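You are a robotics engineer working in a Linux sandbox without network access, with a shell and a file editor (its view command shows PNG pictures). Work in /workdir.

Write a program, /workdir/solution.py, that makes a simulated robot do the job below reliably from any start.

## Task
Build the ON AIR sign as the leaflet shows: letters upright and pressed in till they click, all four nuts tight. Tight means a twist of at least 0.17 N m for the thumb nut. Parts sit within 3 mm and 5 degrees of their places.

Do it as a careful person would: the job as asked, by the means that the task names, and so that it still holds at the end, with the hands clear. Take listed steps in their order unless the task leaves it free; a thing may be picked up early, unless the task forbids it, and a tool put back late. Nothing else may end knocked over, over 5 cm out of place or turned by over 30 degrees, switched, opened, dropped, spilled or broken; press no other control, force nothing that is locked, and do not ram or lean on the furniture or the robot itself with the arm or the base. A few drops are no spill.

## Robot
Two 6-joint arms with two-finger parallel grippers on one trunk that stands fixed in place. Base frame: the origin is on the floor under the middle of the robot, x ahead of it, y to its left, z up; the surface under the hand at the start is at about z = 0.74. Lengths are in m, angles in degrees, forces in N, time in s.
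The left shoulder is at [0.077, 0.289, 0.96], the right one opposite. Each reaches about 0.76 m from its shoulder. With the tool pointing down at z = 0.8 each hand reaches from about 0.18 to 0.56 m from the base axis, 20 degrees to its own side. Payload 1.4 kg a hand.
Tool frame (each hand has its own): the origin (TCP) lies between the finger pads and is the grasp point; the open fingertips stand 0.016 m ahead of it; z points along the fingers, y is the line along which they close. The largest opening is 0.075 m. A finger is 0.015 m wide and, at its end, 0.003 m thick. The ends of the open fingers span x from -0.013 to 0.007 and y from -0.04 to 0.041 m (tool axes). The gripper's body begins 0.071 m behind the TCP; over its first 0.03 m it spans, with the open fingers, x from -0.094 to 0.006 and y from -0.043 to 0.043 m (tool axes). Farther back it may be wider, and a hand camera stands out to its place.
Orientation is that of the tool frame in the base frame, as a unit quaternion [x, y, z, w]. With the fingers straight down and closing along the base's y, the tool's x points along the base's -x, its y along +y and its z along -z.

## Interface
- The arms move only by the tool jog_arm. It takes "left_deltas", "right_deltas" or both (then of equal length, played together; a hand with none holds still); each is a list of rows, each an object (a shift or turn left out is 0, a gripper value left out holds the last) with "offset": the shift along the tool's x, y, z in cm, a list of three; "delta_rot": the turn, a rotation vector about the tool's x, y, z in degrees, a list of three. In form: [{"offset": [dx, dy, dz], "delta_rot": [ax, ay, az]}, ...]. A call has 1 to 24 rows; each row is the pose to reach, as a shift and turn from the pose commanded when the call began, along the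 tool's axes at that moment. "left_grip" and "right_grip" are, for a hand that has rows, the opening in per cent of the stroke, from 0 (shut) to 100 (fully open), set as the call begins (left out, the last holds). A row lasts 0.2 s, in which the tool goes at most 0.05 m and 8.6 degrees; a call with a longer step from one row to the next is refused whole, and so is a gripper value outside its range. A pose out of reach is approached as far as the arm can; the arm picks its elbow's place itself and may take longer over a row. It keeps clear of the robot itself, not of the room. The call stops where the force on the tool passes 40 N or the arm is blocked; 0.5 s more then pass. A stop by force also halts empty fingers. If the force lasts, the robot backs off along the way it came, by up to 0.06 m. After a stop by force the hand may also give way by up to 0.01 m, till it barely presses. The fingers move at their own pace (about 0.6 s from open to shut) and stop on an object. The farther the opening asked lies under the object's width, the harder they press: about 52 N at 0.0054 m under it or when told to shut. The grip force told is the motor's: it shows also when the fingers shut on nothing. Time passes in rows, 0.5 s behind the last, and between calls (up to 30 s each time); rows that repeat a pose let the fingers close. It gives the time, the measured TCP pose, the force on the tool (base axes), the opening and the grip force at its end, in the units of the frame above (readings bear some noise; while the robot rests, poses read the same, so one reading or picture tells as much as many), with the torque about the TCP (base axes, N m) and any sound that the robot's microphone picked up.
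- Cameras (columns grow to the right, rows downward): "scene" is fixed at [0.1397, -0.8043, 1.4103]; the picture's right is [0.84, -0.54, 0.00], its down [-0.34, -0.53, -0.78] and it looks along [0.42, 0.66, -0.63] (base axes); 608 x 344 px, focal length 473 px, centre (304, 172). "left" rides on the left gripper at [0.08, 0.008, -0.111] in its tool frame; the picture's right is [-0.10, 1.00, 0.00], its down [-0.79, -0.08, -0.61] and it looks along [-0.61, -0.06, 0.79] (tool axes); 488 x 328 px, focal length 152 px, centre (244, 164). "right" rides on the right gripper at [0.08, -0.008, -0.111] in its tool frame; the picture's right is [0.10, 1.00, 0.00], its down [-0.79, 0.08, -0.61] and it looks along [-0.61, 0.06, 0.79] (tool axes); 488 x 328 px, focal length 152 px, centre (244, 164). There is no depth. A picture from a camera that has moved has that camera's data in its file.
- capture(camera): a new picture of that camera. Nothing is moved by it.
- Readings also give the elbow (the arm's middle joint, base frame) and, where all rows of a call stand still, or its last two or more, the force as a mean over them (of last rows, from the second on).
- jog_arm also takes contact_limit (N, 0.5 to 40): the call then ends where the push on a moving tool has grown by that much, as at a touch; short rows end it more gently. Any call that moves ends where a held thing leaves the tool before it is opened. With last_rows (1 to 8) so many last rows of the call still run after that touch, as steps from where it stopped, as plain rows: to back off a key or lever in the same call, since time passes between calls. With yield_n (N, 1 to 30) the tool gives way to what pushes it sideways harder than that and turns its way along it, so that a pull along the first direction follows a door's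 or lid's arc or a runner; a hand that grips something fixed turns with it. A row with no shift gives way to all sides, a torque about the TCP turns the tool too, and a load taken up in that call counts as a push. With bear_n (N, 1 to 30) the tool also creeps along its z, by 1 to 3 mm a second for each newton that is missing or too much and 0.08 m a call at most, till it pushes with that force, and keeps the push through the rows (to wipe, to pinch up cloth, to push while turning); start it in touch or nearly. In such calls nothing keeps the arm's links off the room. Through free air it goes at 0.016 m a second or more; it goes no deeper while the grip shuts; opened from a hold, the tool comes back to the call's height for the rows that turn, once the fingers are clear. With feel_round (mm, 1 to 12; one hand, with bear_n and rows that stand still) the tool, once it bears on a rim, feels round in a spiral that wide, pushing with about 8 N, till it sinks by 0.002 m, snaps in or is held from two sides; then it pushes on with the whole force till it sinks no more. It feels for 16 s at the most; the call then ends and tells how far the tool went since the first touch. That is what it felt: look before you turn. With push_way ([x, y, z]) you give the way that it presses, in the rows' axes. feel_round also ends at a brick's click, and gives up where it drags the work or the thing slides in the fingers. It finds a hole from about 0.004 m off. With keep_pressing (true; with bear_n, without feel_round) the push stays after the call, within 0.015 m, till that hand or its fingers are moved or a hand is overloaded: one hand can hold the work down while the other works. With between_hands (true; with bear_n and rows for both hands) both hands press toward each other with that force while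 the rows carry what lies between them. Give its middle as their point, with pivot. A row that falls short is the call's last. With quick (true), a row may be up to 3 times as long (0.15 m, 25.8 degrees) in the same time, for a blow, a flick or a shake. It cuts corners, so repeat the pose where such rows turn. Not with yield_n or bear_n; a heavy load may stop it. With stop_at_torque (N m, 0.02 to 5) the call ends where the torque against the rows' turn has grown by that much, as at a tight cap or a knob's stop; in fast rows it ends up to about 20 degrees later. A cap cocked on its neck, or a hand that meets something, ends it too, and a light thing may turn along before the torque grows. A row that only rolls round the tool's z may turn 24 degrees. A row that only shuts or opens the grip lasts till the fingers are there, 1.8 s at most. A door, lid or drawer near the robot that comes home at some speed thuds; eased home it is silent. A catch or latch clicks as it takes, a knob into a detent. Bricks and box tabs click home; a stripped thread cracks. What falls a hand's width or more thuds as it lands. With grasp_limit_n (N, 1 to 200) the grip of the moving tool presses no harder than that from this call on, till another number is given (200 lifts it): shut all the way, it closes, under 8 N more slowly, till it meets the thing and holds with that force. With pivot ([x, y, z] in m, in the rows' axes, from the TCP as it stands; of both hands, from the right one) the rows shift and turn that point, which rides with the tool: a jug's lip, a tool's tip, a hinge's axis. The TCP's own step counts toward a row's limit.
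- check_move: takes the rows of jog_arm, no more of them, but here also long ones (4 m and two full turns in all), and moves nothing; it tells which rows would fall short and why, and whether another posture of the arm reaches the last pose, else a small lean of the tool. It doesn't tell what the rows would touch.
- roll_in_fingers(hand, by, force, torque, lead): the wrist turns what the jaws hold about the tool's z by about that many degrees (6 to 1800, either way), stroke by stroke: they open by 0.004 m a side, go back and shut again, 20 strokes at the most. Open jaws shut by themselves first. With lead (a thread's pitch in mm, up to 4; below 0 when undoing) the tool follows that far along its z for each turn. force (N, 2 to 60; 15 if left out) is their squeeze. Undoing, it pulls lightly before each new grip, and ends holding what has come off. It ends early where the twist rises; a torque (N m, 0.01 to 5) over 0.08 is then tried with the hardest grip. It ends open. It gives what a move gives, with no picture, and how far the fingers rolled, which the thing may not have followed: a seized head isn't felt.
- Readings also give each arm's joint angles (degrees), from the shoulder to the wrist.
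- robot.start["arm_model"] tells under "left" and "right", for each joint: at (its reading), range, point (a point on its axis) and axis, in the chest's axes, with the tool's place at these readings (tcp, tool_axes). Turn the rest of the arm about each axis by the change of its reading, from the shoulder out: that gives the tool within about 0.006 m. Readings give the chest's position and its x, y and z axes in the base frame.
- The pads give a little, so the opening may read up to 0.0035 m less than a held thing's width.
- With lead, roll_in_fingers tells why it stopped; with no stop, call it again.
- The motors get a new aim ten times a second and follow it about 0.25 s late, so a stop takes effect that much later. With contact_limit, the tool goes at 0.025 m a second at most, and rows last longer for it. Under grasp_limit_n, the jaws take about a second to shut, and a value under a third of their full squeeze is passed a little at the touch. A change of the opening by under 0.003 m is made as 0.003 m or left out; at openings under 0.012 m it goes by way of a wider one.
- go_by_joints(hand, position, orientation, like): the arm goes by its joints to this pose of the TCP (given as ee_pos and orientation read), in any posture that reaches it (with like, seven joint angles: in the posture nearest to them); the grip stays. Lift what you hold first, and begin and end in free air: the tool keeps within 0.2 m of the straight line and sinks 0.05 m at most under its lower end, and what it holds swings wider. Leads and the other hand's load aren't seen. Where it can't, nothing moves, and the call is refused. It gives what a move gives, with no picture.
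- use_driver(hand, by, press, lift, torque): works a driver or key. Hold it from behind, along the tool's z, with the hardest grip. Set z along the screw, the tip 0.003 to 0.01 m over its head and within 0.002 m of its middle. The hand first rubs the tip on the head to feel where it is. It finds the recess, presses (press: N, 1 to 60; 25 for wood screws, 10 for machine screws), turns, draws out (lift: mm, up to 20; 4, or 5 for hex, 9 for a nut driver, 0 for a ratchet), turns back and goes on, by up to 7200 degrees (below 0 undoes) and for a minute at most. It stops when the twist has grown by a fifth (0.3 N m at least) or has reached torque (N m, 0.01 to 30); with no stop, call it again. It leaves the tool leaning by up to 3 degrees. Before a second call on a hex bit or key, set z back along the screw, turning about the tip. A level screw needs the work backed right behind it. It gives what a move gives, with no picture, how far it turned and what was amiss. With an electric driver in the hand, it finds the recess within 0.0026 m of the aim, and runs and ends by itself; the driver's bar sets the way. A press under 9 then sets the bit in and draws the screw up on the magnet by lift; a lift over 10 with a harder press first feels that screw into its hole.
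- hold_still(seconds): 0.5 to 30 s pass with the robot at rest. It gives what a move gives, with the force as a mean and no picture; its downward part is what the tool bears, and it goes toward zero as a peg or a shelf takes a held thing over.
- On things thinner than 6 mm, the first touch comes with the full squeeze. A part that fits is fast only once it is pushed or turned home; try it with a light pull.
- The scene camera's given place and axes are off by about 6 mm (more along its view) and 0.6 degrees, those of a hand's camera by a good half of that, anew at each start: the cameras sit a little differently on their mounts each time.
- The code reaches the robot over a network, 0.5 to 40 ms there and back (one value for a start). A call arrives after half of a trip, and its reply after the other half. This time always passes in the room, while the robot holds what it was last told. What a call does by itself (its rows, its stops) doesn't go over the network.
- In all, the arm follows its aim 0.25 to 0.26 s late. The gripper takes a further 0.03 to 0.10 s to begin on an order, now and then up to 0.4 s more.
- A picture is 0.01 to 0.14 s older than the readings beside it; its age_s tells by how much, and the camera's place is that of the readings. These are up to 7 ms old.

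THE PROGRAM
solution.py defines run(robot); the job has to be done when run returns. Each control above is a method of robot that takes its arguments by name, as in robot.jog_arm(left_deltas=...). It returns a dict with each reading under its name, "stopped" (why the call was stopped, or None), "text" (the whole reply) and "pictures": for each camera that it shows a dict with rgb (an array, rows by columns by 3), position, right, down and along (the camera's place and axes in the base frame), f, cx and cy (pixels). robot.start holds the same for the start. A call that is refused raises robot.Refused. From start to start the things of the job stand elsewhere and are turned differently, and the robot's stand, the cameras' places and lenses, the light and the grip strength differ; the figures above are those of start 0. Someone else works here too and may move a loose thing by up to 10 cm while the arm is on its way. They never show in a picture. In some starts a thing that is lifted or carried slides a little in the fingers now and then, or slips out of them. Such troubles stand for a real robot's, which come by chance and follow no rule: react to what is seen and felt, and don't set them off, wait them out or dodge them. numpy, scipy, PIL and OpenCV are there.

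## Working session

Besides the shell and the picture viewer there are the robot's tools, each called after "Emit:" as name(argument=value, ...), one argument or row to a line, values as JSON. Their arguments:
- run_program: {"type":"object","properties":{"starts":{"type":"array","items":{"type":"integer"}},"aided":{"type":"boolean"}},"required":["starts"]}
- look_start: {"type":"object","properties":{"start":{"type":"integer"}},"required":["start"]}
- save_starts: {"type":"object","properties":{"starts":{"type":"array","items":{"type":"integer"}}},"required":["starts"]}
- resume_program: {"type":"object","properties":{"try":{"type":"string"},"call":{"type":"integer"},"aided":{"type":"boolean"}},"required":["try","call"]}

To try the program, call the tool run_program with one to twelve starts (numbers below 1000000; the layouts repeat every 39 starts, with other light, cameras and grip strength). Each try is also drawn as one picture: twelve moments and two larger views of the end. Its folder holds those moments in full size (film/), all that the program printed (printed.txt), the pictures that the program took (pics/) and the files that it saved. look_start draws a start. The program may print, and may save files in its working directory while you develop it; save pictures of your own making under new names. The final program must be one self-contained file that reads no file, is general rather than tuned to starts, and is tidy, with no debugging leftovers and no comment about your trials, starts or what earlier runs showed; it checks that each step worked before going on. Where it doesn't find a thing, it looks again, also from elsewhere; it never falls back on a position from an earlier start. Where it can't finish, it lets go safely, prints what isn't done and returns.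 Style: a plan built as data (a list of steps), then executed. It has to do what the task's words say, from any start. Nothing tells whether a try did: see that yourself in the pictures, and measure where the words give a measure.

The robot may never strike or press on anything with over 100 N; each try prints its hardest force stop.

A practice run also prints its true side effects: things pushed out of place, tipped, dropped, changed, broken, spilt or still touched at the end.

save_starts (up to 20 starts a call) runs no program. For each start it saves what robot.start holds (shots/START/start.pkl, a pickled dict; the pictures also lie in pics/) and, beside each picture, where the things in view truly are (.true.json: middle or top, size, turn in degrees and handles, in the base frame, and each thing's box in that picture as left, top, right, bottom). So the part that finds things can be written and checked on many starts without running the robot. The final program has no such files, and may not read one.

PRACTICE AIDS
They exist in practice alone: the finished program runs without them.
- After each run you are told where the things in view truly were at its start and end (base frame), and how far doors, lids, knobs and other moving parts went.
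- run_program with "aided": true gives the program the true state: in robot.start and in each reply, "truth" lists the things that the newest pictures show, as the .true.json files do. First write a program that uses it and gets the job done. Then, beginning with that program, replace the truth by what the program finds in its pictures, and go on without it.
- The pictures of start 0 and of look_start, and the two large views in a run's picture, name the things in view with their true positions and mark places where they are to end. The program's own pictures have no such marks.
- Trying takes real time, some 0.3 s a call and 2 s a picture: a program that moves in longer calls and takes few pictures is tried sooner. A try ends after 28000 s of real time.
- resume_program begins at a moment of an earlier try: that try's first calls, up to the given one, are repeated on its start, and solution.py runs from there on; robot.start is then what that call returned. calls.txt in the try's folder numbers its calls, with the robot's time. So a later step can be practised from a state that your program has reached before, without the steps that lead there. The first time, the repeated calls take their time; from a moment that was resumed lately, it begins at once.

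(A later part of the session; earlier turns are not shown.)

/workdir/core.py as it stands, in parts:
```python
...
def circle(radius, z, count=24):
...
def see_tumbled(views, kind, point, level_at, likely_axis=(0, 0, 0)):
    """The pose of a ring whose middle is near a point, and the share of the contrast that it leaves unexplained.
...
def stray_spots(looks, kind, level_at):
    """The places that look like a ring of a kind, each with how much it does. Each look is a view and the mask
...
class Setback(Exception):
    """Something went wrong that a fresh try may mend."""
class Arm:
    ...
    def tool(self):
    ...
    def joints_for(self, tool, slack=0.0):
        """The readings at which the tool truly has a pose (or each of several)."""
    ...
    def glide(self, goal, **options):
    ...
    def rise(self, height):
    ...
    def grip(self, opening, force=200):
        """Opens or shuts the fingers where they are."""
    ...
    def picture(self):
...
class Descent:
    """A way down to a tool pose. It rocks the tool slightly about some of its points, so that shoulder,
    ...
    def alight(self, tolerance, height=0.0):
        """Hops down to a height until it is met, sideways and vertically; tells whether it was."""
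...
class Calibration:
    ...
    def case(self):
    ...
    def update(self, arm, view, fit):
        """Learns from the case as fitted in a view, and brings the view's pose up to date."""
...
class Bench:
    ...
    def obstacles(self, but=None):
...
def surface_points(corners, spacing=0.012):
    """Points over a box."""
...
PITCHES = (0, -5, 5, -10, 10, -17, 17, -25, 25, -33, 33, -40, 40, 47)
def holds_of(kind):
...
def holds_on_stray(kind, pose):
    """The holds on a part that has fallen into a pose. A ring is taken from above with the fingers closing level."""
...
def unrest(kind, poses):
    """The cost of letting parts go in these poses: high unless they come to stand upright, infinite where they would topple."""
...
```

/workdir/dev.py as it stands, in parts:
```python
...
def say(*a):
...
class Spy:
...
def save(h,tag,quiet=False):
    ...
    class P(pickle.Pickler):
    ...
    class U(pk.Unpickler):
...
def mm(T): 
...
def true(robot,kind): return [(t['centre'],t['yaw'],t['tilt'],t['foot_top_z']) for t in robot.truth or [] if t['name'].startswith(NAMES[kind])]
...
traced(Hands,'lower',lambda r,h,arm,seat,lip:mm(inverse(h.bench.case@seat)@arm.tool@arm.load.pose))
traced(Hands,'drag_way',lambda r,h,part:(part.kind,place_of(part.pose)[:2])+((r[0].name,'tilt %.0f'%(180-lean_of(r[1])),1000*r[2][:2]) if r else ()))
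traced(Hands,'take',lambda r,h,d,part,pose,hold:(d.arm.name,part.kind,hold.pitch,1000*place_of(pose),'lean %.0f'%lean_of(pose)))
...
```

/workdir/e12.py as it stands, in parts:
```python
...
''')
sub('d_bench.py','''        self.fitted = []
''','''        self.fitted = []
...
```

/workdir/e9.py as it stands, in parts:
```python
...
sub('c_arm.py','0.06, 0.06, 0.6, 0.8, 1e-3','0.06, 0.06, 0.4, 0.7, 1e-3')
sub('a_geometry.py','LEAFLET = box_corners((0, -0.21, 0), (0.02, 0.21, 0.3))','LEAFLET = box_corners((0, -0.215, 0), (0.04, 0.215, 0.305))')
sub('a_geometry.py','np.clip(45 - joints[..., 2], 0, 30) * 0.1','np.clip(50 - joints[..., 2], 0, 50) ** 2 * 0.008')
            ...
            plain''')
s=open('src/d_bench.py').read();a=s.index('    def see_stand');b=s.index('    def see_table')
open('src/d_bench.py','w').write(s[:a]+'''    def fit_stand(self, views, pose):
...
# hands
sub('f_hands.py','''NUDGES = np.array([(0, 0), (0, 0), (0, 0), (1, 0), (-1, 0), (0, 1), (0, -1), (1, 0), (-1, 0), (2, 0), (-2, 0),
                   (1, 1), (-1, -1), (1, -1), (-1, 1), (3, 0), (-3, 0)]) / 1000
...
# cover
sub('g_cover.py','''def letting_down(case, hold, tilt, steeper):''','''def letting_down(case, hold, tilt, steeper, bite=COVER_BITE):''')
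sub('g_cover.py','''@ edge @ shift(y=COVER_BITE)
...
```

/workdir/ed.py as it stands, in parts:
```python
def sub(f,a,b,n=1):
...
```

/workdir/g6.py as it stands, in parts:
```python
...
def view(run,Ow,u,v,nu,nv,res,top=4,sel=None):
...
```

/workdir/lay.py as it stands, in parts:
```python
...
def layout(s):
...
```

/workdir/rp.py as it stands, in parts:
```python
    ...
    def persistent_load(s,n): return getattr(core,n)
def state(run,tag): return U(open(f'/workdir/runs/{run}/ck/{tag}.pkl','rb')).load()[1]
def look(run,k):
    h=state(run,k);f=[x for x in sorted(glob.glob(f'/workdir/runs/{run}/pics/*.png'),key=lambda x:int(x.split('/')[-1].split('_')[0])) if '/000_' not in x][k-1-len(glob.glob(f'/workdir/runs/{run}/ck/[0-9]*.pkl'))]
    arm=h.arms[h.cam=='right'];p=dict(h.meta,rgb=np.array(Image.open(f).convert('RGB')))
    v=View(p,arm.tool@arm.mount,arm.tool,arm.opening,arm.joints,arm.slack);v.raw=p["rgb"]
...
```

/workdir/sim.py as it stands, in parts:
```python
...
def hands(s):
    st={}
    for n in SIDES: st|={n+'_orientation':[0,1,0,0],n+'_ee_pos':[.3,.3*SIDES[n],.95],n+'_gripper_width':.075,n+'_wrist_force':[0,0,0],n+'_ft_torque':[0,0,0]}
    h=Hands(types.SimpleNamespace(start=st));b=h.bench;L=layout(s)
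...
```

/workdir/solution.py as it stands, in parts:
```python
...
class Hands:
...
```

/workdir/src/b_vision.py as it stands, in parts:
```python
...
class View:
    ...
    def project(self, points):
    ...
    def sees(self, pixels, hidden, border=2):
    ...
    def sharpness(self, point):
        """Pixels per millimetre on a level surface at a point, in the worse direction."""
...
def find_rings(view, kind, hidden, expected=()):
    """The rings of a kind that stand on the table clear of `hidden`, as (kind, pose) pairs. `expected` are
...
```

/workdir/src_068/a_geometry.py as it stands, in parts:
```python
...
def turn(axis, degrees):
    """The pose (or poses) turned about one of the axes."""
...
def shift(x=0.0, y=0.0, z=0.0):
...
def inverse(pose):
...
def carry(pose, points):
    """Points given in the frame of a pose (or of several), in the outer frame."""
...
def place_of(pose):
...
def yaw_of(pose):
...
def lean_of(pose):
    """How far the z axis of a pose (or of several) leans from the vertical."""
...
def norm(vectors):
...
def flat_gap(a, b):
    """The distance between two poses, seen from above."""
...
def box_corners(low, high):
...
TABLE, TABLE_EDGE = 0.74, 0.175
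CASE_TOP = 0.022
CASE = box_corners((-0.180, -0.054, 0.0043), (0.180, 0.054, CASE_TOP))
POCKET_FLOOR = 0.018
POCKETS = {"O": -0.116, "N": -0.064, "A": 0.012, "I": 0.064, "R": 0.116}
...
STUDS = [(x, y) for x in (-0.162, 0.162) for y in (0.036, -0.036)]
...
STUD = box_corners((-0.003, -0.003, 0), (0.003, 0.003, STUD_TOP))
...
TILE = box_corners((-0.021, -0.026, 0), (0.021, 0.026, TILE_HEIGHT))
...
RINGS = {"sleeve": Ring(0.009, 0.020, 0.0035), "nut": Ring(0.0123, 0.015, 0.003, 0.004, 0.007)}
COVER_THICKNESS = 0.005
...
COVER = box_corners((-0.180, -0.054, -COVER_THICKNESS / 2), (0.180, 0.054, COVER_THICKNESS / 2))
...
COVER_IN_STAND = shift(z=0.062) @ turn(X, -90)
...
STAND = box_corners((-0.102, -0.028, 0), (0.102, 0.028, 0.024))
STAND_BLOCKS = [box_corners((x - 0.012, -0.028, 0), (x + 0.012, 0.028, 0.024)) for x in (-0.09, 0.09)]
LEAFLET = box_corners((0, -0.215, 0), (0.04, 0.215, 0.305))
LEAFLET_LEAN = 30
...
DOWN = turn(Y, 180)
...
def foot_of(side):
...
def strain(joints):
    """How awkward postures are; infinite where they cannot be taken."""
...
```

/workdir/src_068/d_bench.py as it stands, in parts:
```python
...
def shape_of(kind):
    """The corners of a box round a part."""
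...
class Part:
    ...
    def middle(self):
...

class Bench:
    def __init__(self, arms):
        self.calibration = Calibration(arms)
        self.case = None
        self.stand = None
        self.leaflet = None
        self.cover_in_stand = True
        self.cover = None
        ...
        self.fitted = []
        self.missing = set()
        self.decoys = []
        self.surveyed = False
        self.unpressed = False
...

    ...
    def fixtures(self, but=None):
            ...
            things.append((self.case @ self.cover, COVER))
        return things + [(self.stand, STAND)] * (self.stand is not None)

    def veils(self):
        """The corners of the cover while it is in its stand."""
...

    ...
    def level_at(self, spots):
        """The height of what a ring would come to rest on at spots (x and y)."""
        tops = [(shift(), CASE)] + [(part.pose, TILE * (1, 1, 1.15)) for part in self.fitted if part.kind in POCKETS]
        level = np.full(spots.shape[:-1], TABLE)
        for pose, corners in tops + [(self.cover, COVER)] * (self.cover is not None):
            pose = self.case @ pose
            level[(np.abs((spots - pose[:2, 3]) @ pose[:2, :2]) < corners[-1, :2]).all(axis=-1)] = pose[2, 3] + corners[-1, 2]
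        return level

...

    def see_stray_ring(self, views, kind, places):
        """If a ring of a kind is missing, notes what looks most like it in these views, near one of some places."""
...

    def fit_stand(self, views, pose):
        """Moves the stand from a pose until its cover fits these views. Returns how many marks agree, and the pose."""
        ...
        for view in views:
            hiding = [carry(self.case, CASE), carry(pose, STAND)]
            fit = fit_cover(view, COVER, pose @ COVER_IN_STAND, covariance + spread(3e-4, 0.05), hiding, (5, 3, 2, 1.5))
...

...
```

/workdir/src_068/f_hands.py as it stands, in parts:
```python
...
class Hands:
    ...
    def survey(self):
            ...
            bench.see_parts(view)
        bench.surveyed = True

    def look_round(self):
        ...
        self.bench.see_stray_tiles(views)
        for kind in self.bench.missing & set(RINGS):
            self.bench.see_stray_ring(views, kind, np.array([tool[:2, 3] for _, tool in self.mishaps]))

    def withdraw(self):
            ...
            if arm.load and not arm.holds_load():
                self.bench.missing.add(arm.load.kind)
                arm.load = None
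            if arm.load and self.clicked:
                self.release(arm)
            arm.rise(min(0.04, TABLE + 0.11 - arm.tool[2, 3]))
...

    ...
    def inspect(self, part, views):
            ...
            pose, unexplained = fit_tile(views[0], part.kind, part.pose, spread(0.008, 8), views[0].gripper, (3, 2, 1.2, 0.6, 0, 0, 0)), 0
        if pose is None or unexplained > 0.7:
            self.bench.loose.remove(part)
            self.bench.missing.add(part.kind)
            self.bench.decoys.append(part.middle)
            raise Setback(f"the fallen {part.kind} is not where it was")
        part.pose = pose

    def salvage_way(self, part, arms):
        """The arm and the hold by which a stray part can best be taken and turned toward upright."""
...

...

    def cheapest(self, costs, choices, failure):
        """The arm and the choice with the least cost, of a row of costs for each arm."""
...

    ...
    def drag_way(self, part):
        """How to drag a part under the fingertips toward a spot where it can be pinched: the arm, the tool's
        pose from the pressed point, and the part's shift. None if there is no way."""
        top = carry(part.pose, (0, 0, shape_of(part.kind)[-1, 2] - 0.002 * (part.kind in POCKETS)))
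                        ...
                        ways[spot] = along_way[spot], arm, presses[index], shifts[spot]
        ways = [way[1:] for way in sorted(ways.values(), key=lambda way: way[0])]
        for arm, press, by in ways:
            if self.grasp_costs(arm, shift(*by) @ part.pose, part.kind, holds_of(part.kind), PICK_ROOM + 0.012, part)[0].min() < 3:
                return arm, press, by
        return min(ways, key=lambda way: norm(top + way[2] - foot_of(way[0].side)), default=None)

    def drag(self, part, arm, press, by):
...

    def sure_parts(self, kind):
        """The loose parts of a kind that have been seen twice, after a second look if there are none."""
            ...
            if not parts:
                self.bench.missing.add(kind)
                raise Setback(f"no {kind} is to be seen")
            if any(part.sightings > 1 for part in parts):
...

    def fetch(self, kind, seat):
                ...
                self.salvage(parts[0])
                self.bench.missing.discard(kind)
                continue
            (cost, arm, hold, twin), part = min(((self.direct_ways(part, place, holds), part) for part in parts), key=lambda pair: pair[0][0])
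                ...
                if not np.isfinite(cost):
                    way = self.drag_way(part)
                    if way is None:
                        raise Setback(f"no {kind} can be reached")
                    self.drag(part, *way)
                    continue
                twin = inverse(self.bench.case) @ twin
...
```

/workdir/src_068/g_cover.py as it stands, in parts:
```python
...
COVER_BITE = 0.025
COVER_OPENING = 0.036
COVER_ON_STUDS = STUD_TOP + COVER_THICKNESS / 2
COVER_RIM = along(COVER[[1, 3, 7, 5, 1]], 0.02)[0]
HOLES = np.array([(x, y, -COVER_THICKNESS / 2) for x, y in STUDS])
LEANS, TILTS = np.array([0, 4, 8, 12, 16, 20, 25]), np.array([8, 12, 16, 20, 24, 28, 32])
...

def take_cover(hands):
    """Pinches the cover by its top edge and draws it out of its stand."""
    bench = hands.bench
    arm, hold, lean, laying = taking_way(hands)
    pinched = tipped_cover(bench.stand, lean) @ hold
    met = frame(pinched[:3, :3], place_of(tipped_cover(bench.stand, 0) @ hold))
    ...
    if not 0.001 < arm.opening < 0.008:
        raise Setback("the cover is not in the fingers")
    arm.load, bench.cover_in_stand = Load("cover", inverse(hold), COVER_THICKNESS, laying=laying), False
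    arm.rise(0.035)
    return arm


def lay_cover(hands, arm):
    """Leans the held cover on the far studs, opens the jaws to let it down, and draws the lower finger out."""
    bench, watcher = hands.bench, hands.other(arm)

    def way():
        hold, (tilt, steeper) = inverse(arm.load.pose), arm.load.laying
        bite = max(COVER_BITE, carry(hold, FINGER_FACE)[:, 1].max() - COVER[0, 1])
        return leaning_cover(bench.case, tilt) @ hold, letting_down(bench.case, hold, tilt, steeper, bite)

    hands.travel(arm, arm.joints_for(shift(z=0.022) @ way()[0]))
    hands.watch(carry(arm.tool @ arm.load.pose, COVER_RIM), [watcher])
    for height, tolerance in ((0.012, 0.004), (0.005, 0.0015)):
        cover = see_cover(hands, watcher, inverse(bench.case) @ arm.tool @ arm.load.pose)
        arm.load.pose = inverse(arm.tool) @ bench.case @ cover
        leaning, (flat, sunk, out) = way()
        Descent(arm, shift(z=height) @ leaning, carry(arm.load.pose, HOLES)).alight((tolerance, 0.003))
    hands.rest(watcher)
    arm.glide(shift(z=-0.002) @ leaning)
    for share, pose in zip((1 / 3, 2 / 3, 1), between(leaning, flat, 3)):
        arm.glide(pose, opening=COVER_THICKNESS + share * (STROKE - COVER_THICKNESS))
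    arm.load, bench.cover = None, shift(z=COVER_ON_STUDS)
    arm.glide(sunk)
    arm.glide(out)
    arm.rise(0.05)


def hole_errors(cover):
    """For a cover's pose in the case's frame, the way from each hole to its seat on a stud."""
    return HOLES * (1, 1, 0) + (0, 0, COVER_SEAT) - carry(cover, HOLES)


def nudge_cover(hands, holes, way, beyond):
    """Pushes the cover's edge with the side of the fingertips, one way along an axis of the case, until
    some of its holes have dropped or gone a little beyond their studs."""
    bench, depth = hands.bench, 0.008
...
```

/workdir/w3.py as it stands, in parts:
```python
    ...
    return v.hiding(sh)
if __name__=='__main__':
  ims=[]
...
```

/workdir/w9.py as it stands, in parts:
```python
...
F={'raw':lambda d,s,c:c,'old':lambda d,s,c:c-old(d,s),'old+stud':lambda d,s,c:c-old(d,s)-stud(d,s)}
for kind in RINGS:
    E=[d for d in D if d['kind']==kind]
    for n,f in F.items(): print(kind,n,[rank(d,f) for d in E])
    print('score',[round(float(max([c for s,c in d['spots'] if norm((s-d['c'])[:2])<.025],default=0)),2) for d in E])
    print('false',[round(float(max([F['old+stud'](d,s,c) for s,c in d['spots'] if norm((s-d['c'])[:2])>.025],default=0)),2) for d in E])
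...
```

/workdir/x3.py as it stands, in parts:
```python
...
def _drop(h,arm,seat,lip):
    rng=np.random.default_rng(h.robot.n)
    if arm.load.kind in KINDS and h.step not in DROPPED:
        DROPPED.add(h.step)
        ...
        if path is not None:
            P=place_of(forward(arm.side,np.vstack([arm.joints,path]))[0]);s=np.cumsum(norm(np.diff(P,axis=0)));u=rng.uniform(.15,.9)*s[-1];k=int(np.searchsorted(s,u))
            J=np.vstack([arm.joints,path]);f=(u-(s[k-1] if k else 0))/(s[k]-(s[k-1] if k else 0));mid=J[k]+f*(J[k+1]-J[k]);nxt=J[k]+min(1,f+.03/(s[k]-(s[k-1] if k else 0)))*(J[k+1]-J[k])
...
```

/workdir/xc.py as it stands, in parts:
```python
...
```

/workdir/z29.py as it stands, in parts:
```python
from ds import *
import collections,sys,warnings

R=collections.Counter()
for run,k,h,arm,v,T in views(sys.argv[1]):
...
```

View /workdir/v/a.png

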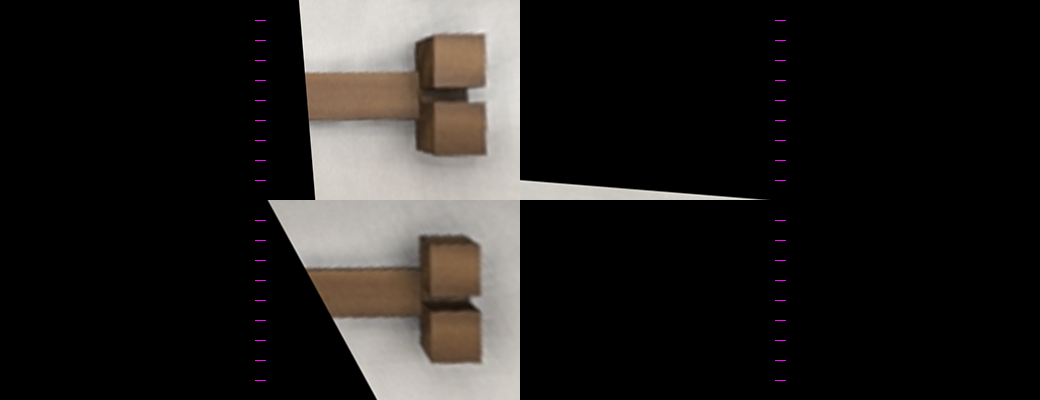

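```bash
cd /workdir && python3 - <<'EOF'
from ed import sub
sub('a_geometry.py','''STAND_BLOCKS = [box_corners((x - 0.012, -0.028, 0), (x + 0.012, 0.028, 0.024)) for x in (-0.09, 0.09)]
''','''STAND_BAR = box_corners((-0.078, -0.012, 0), (0.078, 0.012, 0.008))
STAND_PIECES = [STAND_BAR] + [box_corners((x - 0.012, -0.028, 0), (x + 0.012, 0.028, 0.024)) for x in (-0.09, 0.09)]
''')
sub('d_bench.py','''class Bench:
    def __init__(self, arms):
''','''class Bench:
    """`stand` is the pose on the table under the standing cover's middle, `slid` how far the cover has been slid
    along its stand and `moved` how far the stand has been. `missing` tells where rings were lost, and
    `decoys` what has looked like a ring but was none."""

    def __init__(self, arms):
''')
sub('d_bench.py','''        self.stand = None
''','''        self.stand = None
        self.slid, self.moved = np.zeros(3), np.zeros(3)
''')
sub('d_bench.py','''        self.missing = set()
        self.decoys = []
''','''        self.missing = collections.defaultdict(list)
        self.decoys = collections.defaultdict(list)
''')
sub('d_bench.py','''        return things + [(self.stand, STAND)] * (self.stand is not None)
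''','''        return things + [(shift(*-self.slid) @ self.stand, piece) for piece in STAND_PIECES if self.stand is not None]
''')
sub('d_bench.py','''        tops = [(shift(), CASE)] + [(part.pose, TILE * (1, 1, 1.15)) for part in self.fitted if part.kind in POCKETS]
        level = np.full(spots.shape[:-1], TABLE)
        for pose, corners in tops + [(self.cover, COVER)] * (self.cover is not None):
            pose = self.case @ pose
''','''        tops = [(shift(*-self.slid) @ self.stand, STAND_BAR), (self.case, CASE)]
        tops += [(self.case @ part.pose, TILE * (1, 1, 1.15)) for part in self.fitted if part.kind in POCKETS]
        level = np.full(spots.shape[:-1], TABLE)
        for pose, corners in tops + ([] if self.cover is None else [(self.case @ self.cover, COVER)]):
''')
s=open('src/d_bench.py').read()
i,j=s.index('    def see_stray_ring'),s.index('    def fit_stand')
s=s[:i]+'''    def ring_spots(self, views, kind):
        """These views with masks of what is known, and the other places in them that look like a ring of a kind."""
        rings = [(part.kind, part.pose) for part in self.loose if not part.doubtful]
        rings += [(part.kind, self.case @ part.pose) for part in self.fitted if part.kind in RINGS]
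        shapes = [carry(pose, shape_of(other)) for other, pose in rings] + [carry(self.case @ shift(*xy), STUD * (2, 2, 1)) for xy in STUDS]
        shapes += [carry(shift(*-self.slid) @ self.stand, piece) for piece in STAND_PIECES] + [carry(self.leaflet @ shift(z=0.04), LEAFLET[:4])]
        looks = [(view, view.hiding(shapes)) for view in views]
        return looks, stray_spots(looks, kind, self.level_at)

    def at_stud(self, point):
        return norm(carry(inverse(self.case), point)[:2] - STUDS).min() < 0.011

    def see_stray_ring(self, views, kind):
        """If a ring of a kind is missing, notes what in these views is likeliest to be it."""
        def likelihood(spot, score):
            way = min((norm(spot[:2] - place) for place in self.missing[kind]), default=0)
            return score - min(3 * way, 0.5) - sum(weight for decoy, weight in self.decoys[kind] if norm((spot - decoy)[:2]) < 0.018)

        guesses = [(part.middle, 0.9) for part in self.loose if part.kind == kind and part.doubtful]
        self.loose = [part for part in self.loose if part.kind != kind or not part.doubtful]
        if sum(part.kind == kind for part in self.loose + self.fitted) >= len(STUDS):
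            return
        (looks, spots), strays = self.ring_spots(views, kind), []
        for spot, score in sorted(guesses + spots, key=lambda pair: -likelihood(*pair))[:6]:
            plain = [view for view, hidden in looks if view.sees(view.project(spot), hidden, 3)]
            pose, unexplained = see_tumbled(sorted(plain, key=lambda view: -view.sharpness(spot))[:2], kind, spot, self.level_at)
            stray = Part(kind, pose, sightings=2, astray=True, doubtful=True)
            strays += [(likelihood(spot, score) - unexplained, stray)] * (pose is not None and not self.at_stud(stray.middle))
        if strays:
            self.loose.append(max(strays, key=lambda pair: pair[0])[1])

'''+s[j:]
open('src/d_bench.py','w').write(s)
sub('d_bench.py','hiding = [carry(self.case, CASE), carry(pose, STAND)]','hiding = [carry(self.case, CASE), carry(shift(*-self.slid) @ pose, STAND)]')
sub('f_hands.py','''        bench.surveyed = True
''','''        for kind in RINGS:
            bench.decoys[kind] = [(spot, score / 2) for spot, score in bench.ring_spots(views, kind)[1]]
        bench.surveyed = True
''')
sub('f_hands.py','''        for kind in self.bench.missing & set(RINGS):
            self.bench.see_stray_ring(views, kind, np.array([tool[:2, 3] for _, tool in self.mishaps]))
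''','''        for kind in set(self.bench.missing) & set(RINGS):
            self.bench.see_stray_ring(views, kind)
''')
sub('f_hands.py','''                self.bench.missing.add(arm.load.kind)
                arm.load = None
            if arm.load and self.clicked:
''','''                self.bench.missing[arm.load.kind].append(arm.tool[:2, 3])
                arm.load = None
            if arm.clamping and not arm.load:
                arm.grip(arm.opening + PICK_ROOM)
            if arm.load and self.clicked:
''')
sub('f_hands.py','''        if pose is None or unexplained > 0.7:
            self.bench.loose.remove(part)
            self.bench.missing.add(part.kind)
            self.bench.decoys.append(part.middle)
            raise Setback(f"the fallen {part.kind} is not where it was")
        part.pose = pose
''','''        part.pose = part.pose if pose is None else pose
        if pose is None or unexplained > 0.7 or self.bench.at_stud(part.middle):
            self.bench.loose.remove(part)
            raise Setback(f"the fallen {part.kind} is not where it was")
''')
s=open('src/f_hands.py').read()
i,j=s.index('    def salvage_way'),s.index('    def cheapest')
s=s[:i]+'''    def salvage_costs(self, part):
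        """The holds on a stray part, and for each arm the cost of taking it so and turning it toward upright."""
        holds, settings = holds_on_stray(part.kind, part.pose), turn(Y, -np.array(PITCHES)) @ DOWN
        rests = [unrest(part.kind, settings @ inverse(hold.pose)).min() + abs(hold.pitch) / 10 for hold in holds]
        return holds, np.array([self.hold_costs(arm, part.pose[None], holds, PICK_ROOM, part)[:, 0] + rests for arm in self.arms])

    def salvage_way(self, part, arms):
        holds, costs = self.salvage_costs(part)
        costs[[arm not in arms for arm in self.arms]] = np.inf
        return self.cheapest(costs, holds, f"the fallen {part.kind} cannot be taken")

    def stands(self, part, view):
        """Whether a stray part stands on the table after all, and a view shows it just as it shows the others."""
        if part.pose[2, 3] > TABLE + 0.004 or lean_of(part.pose) > 6:
            return False
        pose = shift(*part.pose[:2, 3], TABLE) @ turn(Z, yaw_of(part.pose))
        if part.kind in POCKETS or any(flat_gap(pose, seen) < 0.006 for _, seen in find_rings(view, part.kind, view.gripper, [pose])):
            part.pose, part.astray, part.doubtful = pose, False, False
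        return not part.astray

    def salvage(self, part):
        """Looks closely at a stray part and, unless it stands on the table after all, takes it and sets it aside."""
        self.bench.missing[part.kind].append(part.middle[:2])
        self.bench.decoys[part.kind].append((part.middle, 0.4))
        views = [self.look(self.watch(carry(part.pose, shape_of(part.kind)), self.arms))[0]]
        self.inspect(part, views)
        if self.stands(part, views[0]):
            return
        if np.isinf(self.salvage_costs(part)[1]).all():
            make_room(self, lambda: self.salvage_costs(part)[1].min())
        arm, hold = self.salvage_way(part, self.arms)
        self.travel(arm, self.hover(arm, part.pose @ hold.pose), hold.width + PICK_ROOM)
        views.insert(0, self.look(arm)[0])
        self.inspect(part, views)
        hold = self.salvage_way(part, [arm])[1]
        self.travel(arm, self.hover(arm, part.pose @ hold.pose), hold.width + PICK_ROOM)
        if part.kind in RINGS:
            self.seize(arm, part, part.pose, hold, views[0], -0.007)
        else:
            descent = Descent(arm, part.pose @ hold.pose)
            descent.alight((0.004, 0.004), 0.008)
            self.take(descent, part, part.pose, hold)
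        self.set_aside(arm)

'''+s[j:]
open('src/f_hands.py','w').write(s)
sub('f_hands.py','''                self.bench.missing.add(kind)
''','''                self.bench.missing.setdefault(kind, [])
''')
sub('f_hands.py','''                self.bench.missing.discard(kind)
''','')
EOF
head -22 src/a_geometry.py; grep -n "STAND_BLOCKS\|decoys\|missing" src/*.py x*.py | cut -c1-150
```

```text
"""Builds the ON AIR sign: five letter tiles, four sleeves, the clear cover, four thumb nuts.

The hand cameras first calibrate both arms on the sign case and find the parts. Each part is then
picked, measured in the fingers, set on its place by sight and feel, and checked.
Poses are 4 x 4 matrices in the base frame; lengths are in metres and angles in degrees.
"""
import functools
import itertools
from dataclasses import dataclass

import cv2
import numpy as np
from scipy import ndimage, spatial, special
from scipy.spatial.transform import Rotation

# ---------------------------------------------------------------------------------------------
# Poses
# ---------------------------------------------------------------------------------------------

X, Y, Z = 0, 1, 2


src/d_bench.py:40:    along its stand and `moved` how far the stand has been. `missing` tells where rings were lost, and
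src/d_bench.py:41:    `decoys` what has looked like a ring but was none."""
src/d_bench.py:53:        self.missing = collections.defaultdict(list)
src/d_bench.py:54:        self.decoys = collections.defaultdict(list)
src/d_bench.py:168:        """Notes the tiles that are missing from the table and that these views show elsewhere."""
src/d_bench.py:191:        """If a ring of a kind is missing, notes what in these views is likeliest to be it."""
src/d_bench.py:193:            way = min((norm(spot[:2] - place) for place in self.missing[kind]), default=0)
src/d_bench.py:194:            return score - min(3 * way, 0.5) - sum(weight for decoy, weight in self.decoys[kind] if norm((spot - decoy)[:2]) < 0.01
src/f_hands.py:119:            bench.decoys[kind] = [(spot, score / 2) for spot, score in bench.ring_spots(views, kind)[1]]
src/f_hands.py:138:        for kind in set(self.bench.missing) & set(RINGS):
src/f_hands.py:145:                self.bench.missing[arm.load.kind].append(arm.tool[:2, 3])
src/f_hands.py:209:        self.bench.missing[part.kind].append(part.middle[:2])
src/f_hands.py:210:        self.bench.decoys[part.kind].append((part.middle, 0.4))
src/f_hands.py:564:                self.bench.missing.setdefault(kind, [])
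xr.py:22:    h.bench.__dict__.setdefault('decoys',[]);h.bench.__dict__.setdefault('missing',set());h.bench.__dict__.setdefault('surveyed',True)
```

```bash
cd /workdir && python3 - <<'EOF'
from ed import sub
sub('a_geometry.py','import functools\n','import collections\nimport functools\n')
sub('f_hands.py','self.bench.missing[part.kind].append(part.middle[:2])','self.bench.missing.setdefault(part.kind, [])')
sub('g_cover.py','''def take_cover(hands):
    """Pinches the cover by its top edge and draws it out of its stand."""
    bench = hands.bench
    arm, hold, lean, laying = taking_way(hands)
    pinched''','''def pinch_cover(hands, arm, hold, lean):
    """Shuts the fingers on the top edge of the standing cover."""
    bench = hands.bench
    pinched''')
sub('g_cover.py','''        raise Setback("the cover is not in the fingers")
    arm.load, bench.cover_in_stand = Load("cover", inverse(hold), COVER_THICKNESS, laying=laying), False
    arm.rise(0.035)
    return arm
''','''        raise Setback("the cover is not in the fingers")


def shifting_ways(hands):
    """The ways to shift the standing cover along its stand and, with the stand, across, that touch nothing else.
    Each is a cost, the arm, its hold, and how far the cover has then been slid and the stand moved in all."""
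    bench, (holds, hold_costs) = hands.bench, cover_holds()
    things = [(bench.case, CASE), (bench.leaflet, LEAFLET)] + [(part.pose, shape_of(part.kind)) for part in bench.loose]
    things = spatial.KDTree(np.vstack([carry(pose, surface_points(corners, 0.005))[:, :2] for pose, corners in things]))
    blocks = carry(shift(*-bench.slid) @ bench.stand, np.vstack([surface_points(piece) for piece in STAND_PIECES]))
    edge, tools = carry(bench.stand @ COVER_IN_STAND, COVER_RIM), tipped_cover(bench.stand, 0) @ holds

    def costs_after(by):
        return np.array([cover_costs(hands, arm, shift(*by) @ tools, COVER_OPENING) +
                         0.5 * strain(arm.joints_for(shift(*by + (-0.006, 0, 0.025)) @ tools)) for arm in hands.arms])

    at_first = costs_after(np.zeros(3)) + hold_costs
    for slid, moved in itertools.product(np.outer(SLIDES, bench.stand[:3, X]), np.outer(PULLS, bench.stand[:3, Y])):
        by = slid - bench.slid + moved - bench.moved
        gaps = [things.query(np.vstack([blocks + share * (moved - bench.moved), edge + share * by])[:, :2])[0].min() for share in np.linspace(0, 1, 5)]
        costs = at_first + costs_after(by)
        if norm(by) > 0.01 and min(gaps) >= min(gaps[0] - 0.001, 0.008) and np.isfinite(costs.min()):
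            yield costs.min() / 4 + 30 * norm(by), *hands.cheapest(costs, holds, ""), slid, moved


def make_room(hands, trouble):
    """Shifts the standing cover if that lessens some trouble, given as a function. Tells whether it did."""
    bench, least, best = hands.bench, trouble() - 3, None
    before = bench.stand, bench.slid, bench.moved
    for cost, arm, hold, slid, moved in list(shifting_ways(hands)) if bench.cover_in_stand else ():
        bench.shift_cover(slid, moved)
        cost += trouble()
        bench.stand, bench.slid, bench.moved = before
        if cost < least:
            least, best = cost, (arm, hold, slid, moved)
    if best is None:
        return False
    arm, hold, slid, moved = best
    pinch_cover(hands, arm, hold, 0)
    start, by = arm.tool, slid - bench.slid + moved - bench.moved
    arm.glide(shift(z=COVER_EASED) @ start)
    arm.glide(shift(*by[:2], COVER_EASED) @ start, pace=0.15, rest=2)
    arm.glide(shift(*by) @ start)
    bench.shift_cover(slid, moved)
    arm.grip(COVER_OPENING)
    arm.rise(0.04)
    hands.rest(arm)
    bench.see_stand([hands.watch(carry(bench.stand @ COVER_IN_STAND, COVER_RIM), hands.arms).picture()])
    return True


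def take_cover(hands):
    """Draws the cover out of its stand."""
    arm, hold, lean, laying = taking_way(hands)
    pinch_cover(hands, arm, hold, lean)
    arm.load, hands.bench.cover_in_stand = Load("cover", inverse(hold), COVER_THICKNESS, laying=laying), False
    arm.rise(0.035)
''')
sub('g_cover.py','''COVER_OPENING = 0.036
''','''COVER_OPENING = 0.036
COVER_EASED = 0.006
SLIDES, PULLS = (0, -0.04, 0.04, -0.06, 0.06, -0.078, 0.078), (0, -0.018, 0.018, -0.036, 0.036)
''')
sub('d_bench.py','''    def veils(self):''','''    def shift_cover(self, slid, moved):
        self.stand, self.slid, self.moved = shift(*slid - self.slid + moved - self.moved) @ self.stand, slid, moved

    def veils(self):''')
sub('f_hands.py','''        pose from the pressed point, and the part's shift. None if there is no way."""''','''        pose from the pressed point, and the part's shift, all after their cost. That is infinite if there is no way."""''')
sub('f_hands.py','''        ways = [way[1:] for way in sorted(ways.values(), key=lambda way: way[0])]
        for arm, press, by in ways:
            if self.grasp_costs(arm, shift(*by) @ part.pose, part.kind, holds_of(part.kind), PICK_ROOM + 0.012, part)[0].min() < 3:
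                return arm, press, by
        return min(ways, key=lambda way: norm(top + way[2] - foot_of(way[0].side)), default=None)
''','''        for cost, arm, press, by in sorted(ways.values(), key=lambda way: way[0]):
            if self.grasp_costs(arm, shift(*by) @ part.pose, part.kind, holds_of(part.kind), PICK_ROOM + 0.012, part)[0].min() < 3:
                return cost, arm, press, by
        cost, *way = min(ways.values(), key=lambda way: norm(top + way[3] - foot_of(way[1].side)), default=[np.inf])
        return cost + 20, *way
''')
sub('f_hands.py','''    def sure_parts(self, kind):''','''    def reach_cost(self, part):
        """The cost of getting hold of a part, be it after a drag. A sleeve is apt to topple in one."""
        cost = min(self.grasp_costs(arm, part.pose, part.kind, holds_of(part.kind), PICK_ROOM, part)[0].min() for arm in self.arms)
        return cost if np.isfinite(cost) else self.drag_way(part)[0] + (30 if part.kind == "sleeve" else 10)

    def bring_near(self, part):
        """Frees a part that cannot be pinched where it lies, by shifting the cover or by dragging the part."""
        cost, *way = self.drag_way(part)
        if (cost > 20 or part.kind == "sleeve") and make_room(self, lambda: self.reach_cost(part)):
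            return
        if not way:
            raise Setback(f"no {part.kind} can be reached")
        self.drag(part, *way)

    def sure_parts(self, kind):''')
sub('f_hands.py','''                    way = self.drag_way(part)
                    if way is None:
                        raise Setback(f"no {kind} can be reached")
                    self.drag(part, *way)
                    continue''','''                    self.bring_near(part)
                    continue''')
s=open('dev.py').read()
s=s.replace("((r[0].name,'tilt %.0f'%(180-lean_of(r[1])),1000*r[2][:2]) if r else ()))","((round(r[0],1),r[1].name,'tilt %.0f'%(180-lean_of(r[2])),1000*r[3][:2]) if len(r)>1 else ()))")
open('dev.py','w').write(s)
s=open('xr.py').read()
s=s.replace("    h.bench.__dict__.setdefault('decoys',[]);h.bench.__dict__.setdefault('missing',set());h.bench.__dict__.setdefault('surveyed',True)\n","    upgrade(h)\n")
s+='''def upgrade(h):
    b=h.bench.__dict__
    if 'slid' not in b: b.update(slid=np.zeros(3),moved=np.zeros(3),decoys=collections.defaultdict(list),missing=collections.defaultdict(list),surveyed=True)
    for a in h.arms: a.__dict__.setdefault('clamping',False)
_mr=make_room
def make_room(h,t):
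    r=_mr(h,t);say('MAKE_ROOM',r,'slid',1000*h.bench.slid,'moved',1000*h.bench.moved,'stand',mm(h.bench.stand),*ctrue(h.robot));return r
'''
open('xr.py','w').write(s)
s=open('rp.py').read()
s=s.replace("def state(run,tag): return U(open(f'/workdir/runs/{run}/ck/{tag}.pkl','rb')).load()[1]","""def state(run,tag):
    h=U(open(f'/workdir/runs/{run}/ck/{tag}.pkl','rb')).load()[1];b=h.bench.__dict__
    if 'slid' not in b: b.update(slid=np.zeros(3),moved=np.zeros(3),decoys=collections.defaultdict(list),missing=collections.defaultdict(list),surveyed=True)
    return h""")
open('rp.py','w').write(s)
s=open('sim.py').read().replace("n+'_gripper_width':.075,","n+'_gripper_width':.075,n+'_grip_force':0,");open('sim.py','w').write(s)
EOF
python3 build.py; ls runs | grep "start1$\|start28$"; cat > z54.py <<'EOF'
from rp import *
import time,sys
np.set_printoptions(precision=1,suppress=True,linewidth=200)
def rest(h,p):
    b=h.bench;o=[]
    for k,x in POCKETS.items():
        if k not in b.letters: o.append(min(h.grasp_costs(a,b.case@shift(x,0,POCKET_FLOOR),k,[q for q in holds_of(k) if abs(q.pitch)<=17],RELEASE_ROOM)[0].min() for a in h.arms))
    for xy in STUDS: o.append(min(h.grasp_costs(a,b.case@shift(*xy,CASE_TOP),'sleeve',[q for q in holds_of('sleeve') if abs(q.pitch)<=17],RELEASE_ROOM)[0].min() for a in h.arms))
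    o2=[min(h.grasp_costs(a,q.pose,q.kind,holds_of(q.kind),PICK_ROOM,q)[0].min() for a in h.arms) for q in b.loose if q is not p and q.kind!='nut']
    try: t=taking_way(h);t=(t[0].name,t[2])
    except Setback: t=None
    return np.array(o),np.array(o2),t
for run,tag,k in (('063_start25','s3','A'),('063_start30','s3','A'),('060_start1','s6','sleeve'),('060_start28','s6','sleeve')):
    h=state(run,tag);b=h.bench;t0=time.time();p=max([p for p in b.loose if p.kind==k],key=h.reach_cost)
    print(run,'part in stand',1000*carry(inverse(b.stand),place_of(p.pose))[:2],'now %.1f'%h.reach_cost(p),rest(h,p));before=b.stand,b.slid,b.moved;out=[]
    for c,arm,hold,slid,moved in list(shifting_ways(h)):
        b.shift_cover(slid,moved);r=h.reach_cost(p)
        out.append((c+r,c,r,arm.name,1000*hold[0,3],1000*slid@b.stand[:3,0],1000*moved@b.stand[:3,1],slid,moved));b.stand,b.slid,b.moved=before
    print(len(out),'ways %.0fs'%(time.time()-t0))
    for o in sorted(out,key=lambda o:o[0])[:4]:
        b.shift_cover(*o[-2:]);print('   %.1f %.1f %.1f %s hold %.0f slide %.0f pull %.0f'%o[:7],rest(h,p));b.stand,b.slid,b.moved=before
EOF
timeout 570 python3 z54.py 2>&1 | tail -30 | sed 's/array(//g; s/np.int64//g' | tr -s ' '
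```

```text
002_start1
060_start1
060_start28
063_start25 part in stand [ 35. -111.1] now inf ([0.1, 0.2, 0.2, 0. , 0. , 0.1, 0. ]), [0. , 0.1, 0. , 0. , 0. , 0. ]), ('right', (16)))
26 ways 13s
 43.5 4.1 39.4 left hold -120 slide 0 pull 36 ([0.2, 0.2, 0.2, 0. , 0.3, 0.1, 0.3]), [0. , 0.1, 0. , 0. , 0. , 0. ]), ('right', (8)))
 44.1 4.7 39.4 left hold -120 slide -40 pull 36 ([0.2, 0.2, 0.2, 0. , 0.4, 0.1, 0.3]), [0. , 0.1, 0. , 0. , 0.1, 0. ]), ('right', (8)))
 44.1 4.7 39.4 left hold -120 slide 40 pull 36 ([0.2, 0.2, 0.2, 0. , 0. , 0.1, 0.3]), [0. , 0.1, 0. , 0. , 0. , 0. ]), ('left', (8)))
 44.5 5.1 39.4 left hold -120 slide -60 pull 36 ([0.2, 0.2, 0.2, 0. , 0.5, 0.1, 0.3]), [0. , 0.1, 0. , 0. , 2.5, 0. ]), ('right', (8)))
063_start30 part in stand [ 26.9 -86. ] now inf ([0.3, 0.2, 0.2, 0. , 0. , 0.4, 0. ]), [0.1, inf, 0. , 0. , 0. , 0. ]), ('right', (12)))
11 ways 7s
 inf 2.2 inf right hold 80 slide 0 pull -18 ([0.3, 0.2, 0.2, 0. , 0. , 0. , 0. ]), [0.1, inf, 0. , 0. , 0. , 0. ]), ('right', (16)))
 inf 2.3 inf right hold 40 slide -40 pull 0 ([0.3, 0.2, 0.2, 0. , 0. , 0.4, 0. ]), [0.1, inf, 0. , 0. , 0.1, 0. ]), ('right', (8)))
 inf 2.9 inf right hold 60 slide -40 pull -18 ([0.3, 0.2, 0.2, 0. , 0. , 0. , 0. ]), [0.1, inf, 0. , 0. , 0. , 0. ]), ('right', (12)))
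 inf 2.7 inf right hold 80 slide 40 pull 0 ([0.3, 0.2, 0.2, 0.1, 0. , 0.4, 0. ]), [0.1, inf, 0. , 0. , 0. , 0. ]), ('left', (12)))
060_start1 part in stand [-140.9 -39.3] now 33.9 ([0. , 0. , 0. , 0.4]), [0., 0., 0.]), ('left', (4)))
21 ways 7s
 2.0 1.6 0.4 left hold 0 slide 40 pull 18 ([0. , 0. , 0. , 0.5]), [0., 0., 0.]), ('left', (4)))
 2.3 2.1 0.2 left hold 0 slide 60 pull 18 ([0. , 0. , 0. , 0.5]), [0., 0., 0.]), ('left', (0)))
 2.7 2.7 0.0 left hold 0 slide 78 pull 18 ([0. , 0. , 0. , 0.5]), [0., 0., 0.]), ('left', (0)))
 2.8 0.8 2.0 left hold 0 slide 0 pull 18 ([0. , 0. , 0. , 0.5]), [0., 0., 0.]), ('left', (0)))
060_start28 part in stand [-152.7 -39.1] now 36.7 ([0.1, 0.1, 0. , 0. ]), [0. , 0. , 0. , 0. , 0. , 0.1]), ('left', (4)))
21 ways 6s
 2.5 2.0 0.5 right hold 20 slide 40 pull 18 ([0.3, 0.1, 0. , 0. ]), [0. , 0. , 0. , 0. , 0. , 0.1]), ('left', (0)))
 2.6 1.8 0.8 right hold 20 slide 40 pull 0 ([0.1, 0.1, 0. , 0. ]), [0. , 0. , 0. , 0. , 0. , 0.1]), ('left', (0)))
 2.7 2.6 0.1 left hold -40 slide 60 pull 18 ([0.3, 0.1, 0. , 0. ]), [0. , 0. , 0. , 0. , 0. , 0.1]), ('left', (0)))
 3.1 3.0 0.0 left hold -40 slide 78 pull 0 ([0.1, 0.1, 0. , 0. ]), [0. , 0. , 0. , 0. , 0. , 0.1]), ('left', (0)))
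```

```bash
cd /workdir && cat > tv.py <<'EOF'
from rp import *
def top(h,extra=()):
    b=h.bench;im=np.full((480,640,3),255,np.uint8);f=lambda P:np.c_[320-P[:,1]*520,560-P[:,0]*620].astype(np.int32)*1
    f=lambda P:np.c_[320-P[:,1]*560,520-P[:,0]*560].astype(np.int32)
    for pose,c in b.obstacles()[:-1]: cv2.polylines(im,[cv2.convexHull(f(carry(pose,c)))],True,(0,0,0),1)
    for p in b.loose: cv2.putText(im,p.kind[0],tuple(f(place_of(p.pose)[None])[0]+(-4,4)),0,.45,(255,0,0),1)
    for s in (1,-1):
        c=tuple(f(foot_of(s)[None])[0])
        for r in (.5,.6,.7): cv2.circle(im,c,int(r*560),(0,180,255),1)
    return im
if __name__=='__main__':
    ims=[top(state(r,'s3')) for r in ('063_start25','063_start30')]
    Image.fromarray(np.hstack(ims)).save('v/a.png')
    for r in ('063_start25','063_start30'):
        b=state(r,'s3').bench;print([(p.kind,(1000*place_of(p.pose)[:2]).round()) for p in b.loose if p.kind in POCKETS],mm(b.stand),mm(b.leaflet)[:3],b.depth)
EOF
python3 tv.py 2>&1 | tail
```

```text
[('I', array([354.,  23.])), ('R', array([387., 142.])), ('A', array([722., -43.]))] [611.41 -78.75 740.     0.     0.    90.58] [ 799.33 -263.84  740.  ] 0.7259153184274035
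[('A', array([671.,  21.])), ('I', array([433., 433.])), ('R', array([743., 229.]))] [584.5   -4.42 740.     0.     0.    88.81] [ 730.08 -159.9   740.  ] 0.7426645643996879
```

View /workdir/v/a.png

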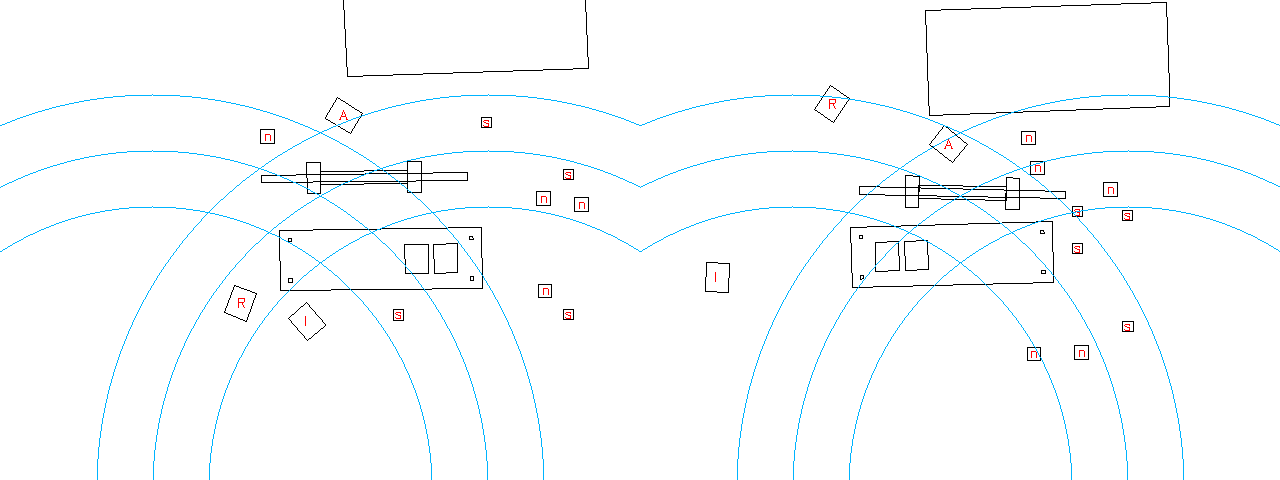

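```bash
cd /workdir && python3 - <<'EOF'
from ed import sub
sub('g_cover.py','''SLIDES, PULLS = (0, -0.04, 0.04, -0.06, 0.06, -0.078, 0.078), (0, -0.018, 0.018, -0.036, 0.036)
''','''SLIDES, PULLS = np.unique(np.outer((-1, 1), (0, 0.04, 0.07, 0.15, 0.19, 0.225))), (0, -0.016, 0.016, -0.032, 0.032)
''')
sub('g_cover.py','for share in np.linspace(0, 1, 5)]','for share in np.linspace(0, 1, 12)]')
EOF
python3 build.py; sed -i "s/,('060_start1','s6','sleeve'),('060_start28','s6','sleeve')//; s/\[:4\]:/[:7]:/" z54.py; timeout 570 python3 z54.py 2>&1 | tail -30 | sed 's/array(//g; s/np.int64//g' | tr -s ' '
```

```text
063_start25 part in stand [ 35. -111.1] now inf ([0.1, 0.2, 0.2, 0. , 0. , 0.1, 0. ]), [0. , 0.1, 0. , 0. , 0. , 0. ]), ('right', (16)))
21 ways 11s
 29.2 8.8 20.5 left hold -120 slide 150 pull 32 ([0.2, 0.2, 0.2, 0. , 0. , 0.1, 0.2]), [0. , 0.1, 0. , 0. , 0. , 0. ]), ('left', (4)))
 48.0 4.0 44.0 left hold -120 slide 0 pull 32 ([0.2, 0.2, 0.2, 0. , 0. , 0.1, 0.2]), [0. , 0.1, 0. , 0. , 0. , 0. ]), ('right', (8)))
 48.6 4.6 44.0 left hold -120 slide -40 pull 32 ([0.2, 0.2, 0.2, 0. , 0. , 0.1, 0.2]), [0. , 0.1, 0. , 0. , 0.1, 0. ]), ('right', (8)))
 48.6 4.6 44.0 left hold -120 slide 40 pull 32 ([0.2, 0.2, 0.2, 0. , 0. , 0.1, 0.2]), [0. , 0.1, 0. , 0. , 0. , 0. ]), ('left', (8)))
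 49.4 5.3 44.0 left hold -120 slide -70 pull 32 ([0.2, 0.2, 0.2, 0. , 0. , 0.1, 0. ]), [0. , 0.1, 0. , 0. , 2.5, 0. ]), ('right', (8)))
 49.4 5.4 44.0 left hold -120 slide 70 pull 32 ([0.2, 0.2, 0.2, 0. , 0. , 0.1, 0.2]), [0. , 0.1, 0. , 0. , 0. , 0. ]), ('left', (12)))
 50.6 3.5 47.1 left hold -120 slide 0 pull 16 ([0.1, 0.2, 0.2, 0. , 0. , 0.1, 0. ]), [0. , 0.1, 0. , 0. , 0. , 0. ]), ('right', (12)))
063_start30 part in stand [ 26.9 -86. ] now inf ([0.3, 0.2, 0.2, 0. , 0. , 0.4, 0. ]), [0.1, inf, 0. , 0. , 0. , 0. ]), ('right', (12)))
16 ways 12s
 21.9 8.3 13.6 right hold 100 slide 190 pull 0 ([0.3, 0.2, 0.2, 0.1, 0. , 0. , 0. ]), [0.1, inf, 0. , 0. , 0. , 0. ]), ('left', (12)))
 22.8 8.6 14.2 right hold 120 slide 190 pull -16 ([0.3, 0.2, 0.2, 0. , 0. , 0. , 0. ]), [0.1, inf, 0. , 0. , 0. , 0. ]), ('left', (12)))
 23.0 9.6 13.4 right hold 120 slide 225 pull 0 ([0.3, 0.2, 0.2, 0.1, 0. , 0. , 0. ]), [0.1, inf, 0. , 0. , 0. , 0. ]), ('left', (8)))
 23.5 10.0 13.6 right hold 120 slide 225 pull -16 ([0.3, 0.2, 0.2, 0. , 0. , 0. , 0. ]), [0.1, inf, 0. , 0. , 0. , 0. ]), ('left', (12)))
 24.8 9.2 15.6 right hold 120 slide 190 pull -32 ([0.3, 0.2, 0.2, 0. , 0. , 0. , 0. ]), [0.1, inf, 0. , 0. , 0. , 0. ]), ('left', (16)))
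 27.3 6.2 21.1 right hold 80 slide 150 pull 0 ([0.3, 0.2, 0.2, 0.1, 0. , 0. , 0. ]), [0.1, inf, 0. , 0. , 0. , 0. ]), ('left', (8)))
 31.3 7.2 24.1 right hold 100 slide 150 pull -16 ([0.3, 0.2, 0.2, 0. , 0. , 0. , 0. ]), [0.1, inf, 0. , 0. , 0. , 0. ]), ('left', (12)))
```

```bash
cd /workdir && python3 - <<'EOF'
s=open('x3.py').read()
s=s.replace("rng.uniform(.15,.9)","rng.uniform(.45,.97)").replace("if arm.load.kind in KINDS and","if arm.load.kind in KINDS and h.inject and")
s+='''import sys;sys.path.insert(0,'/workdir')
_H2=Hands.__init__
def _init2(h,robot):
    _H2(h,robot);h.inject=False
    c=np.array(true(robot,'case')[0][0]) if true(robot,'case') else np.zeros(3)
    h.inject=not any(norm(c[:2]-q)<.002 for q in QUIET);say('INJECT',h.inject)
Hands.__init__=_init2
'''
from lay import layout
s+='QUIET='+repr([layout(k)['sign case'][0]['centre'][:2] for k in (1,25,28,30)])+'\n'
open('x3.py','w').write(s)
EOF
tail -1 x3.py; python3 build.py dev.py xc.py xr.py x3.py; python3 -c "
import ast;ast.parse(open('solution.py').read())"
```

```text
QUIET=[[0.38, 0.078], [0.456, -0.107], [0.397, -0.146], [0.468, 0.024]]
import ok
```

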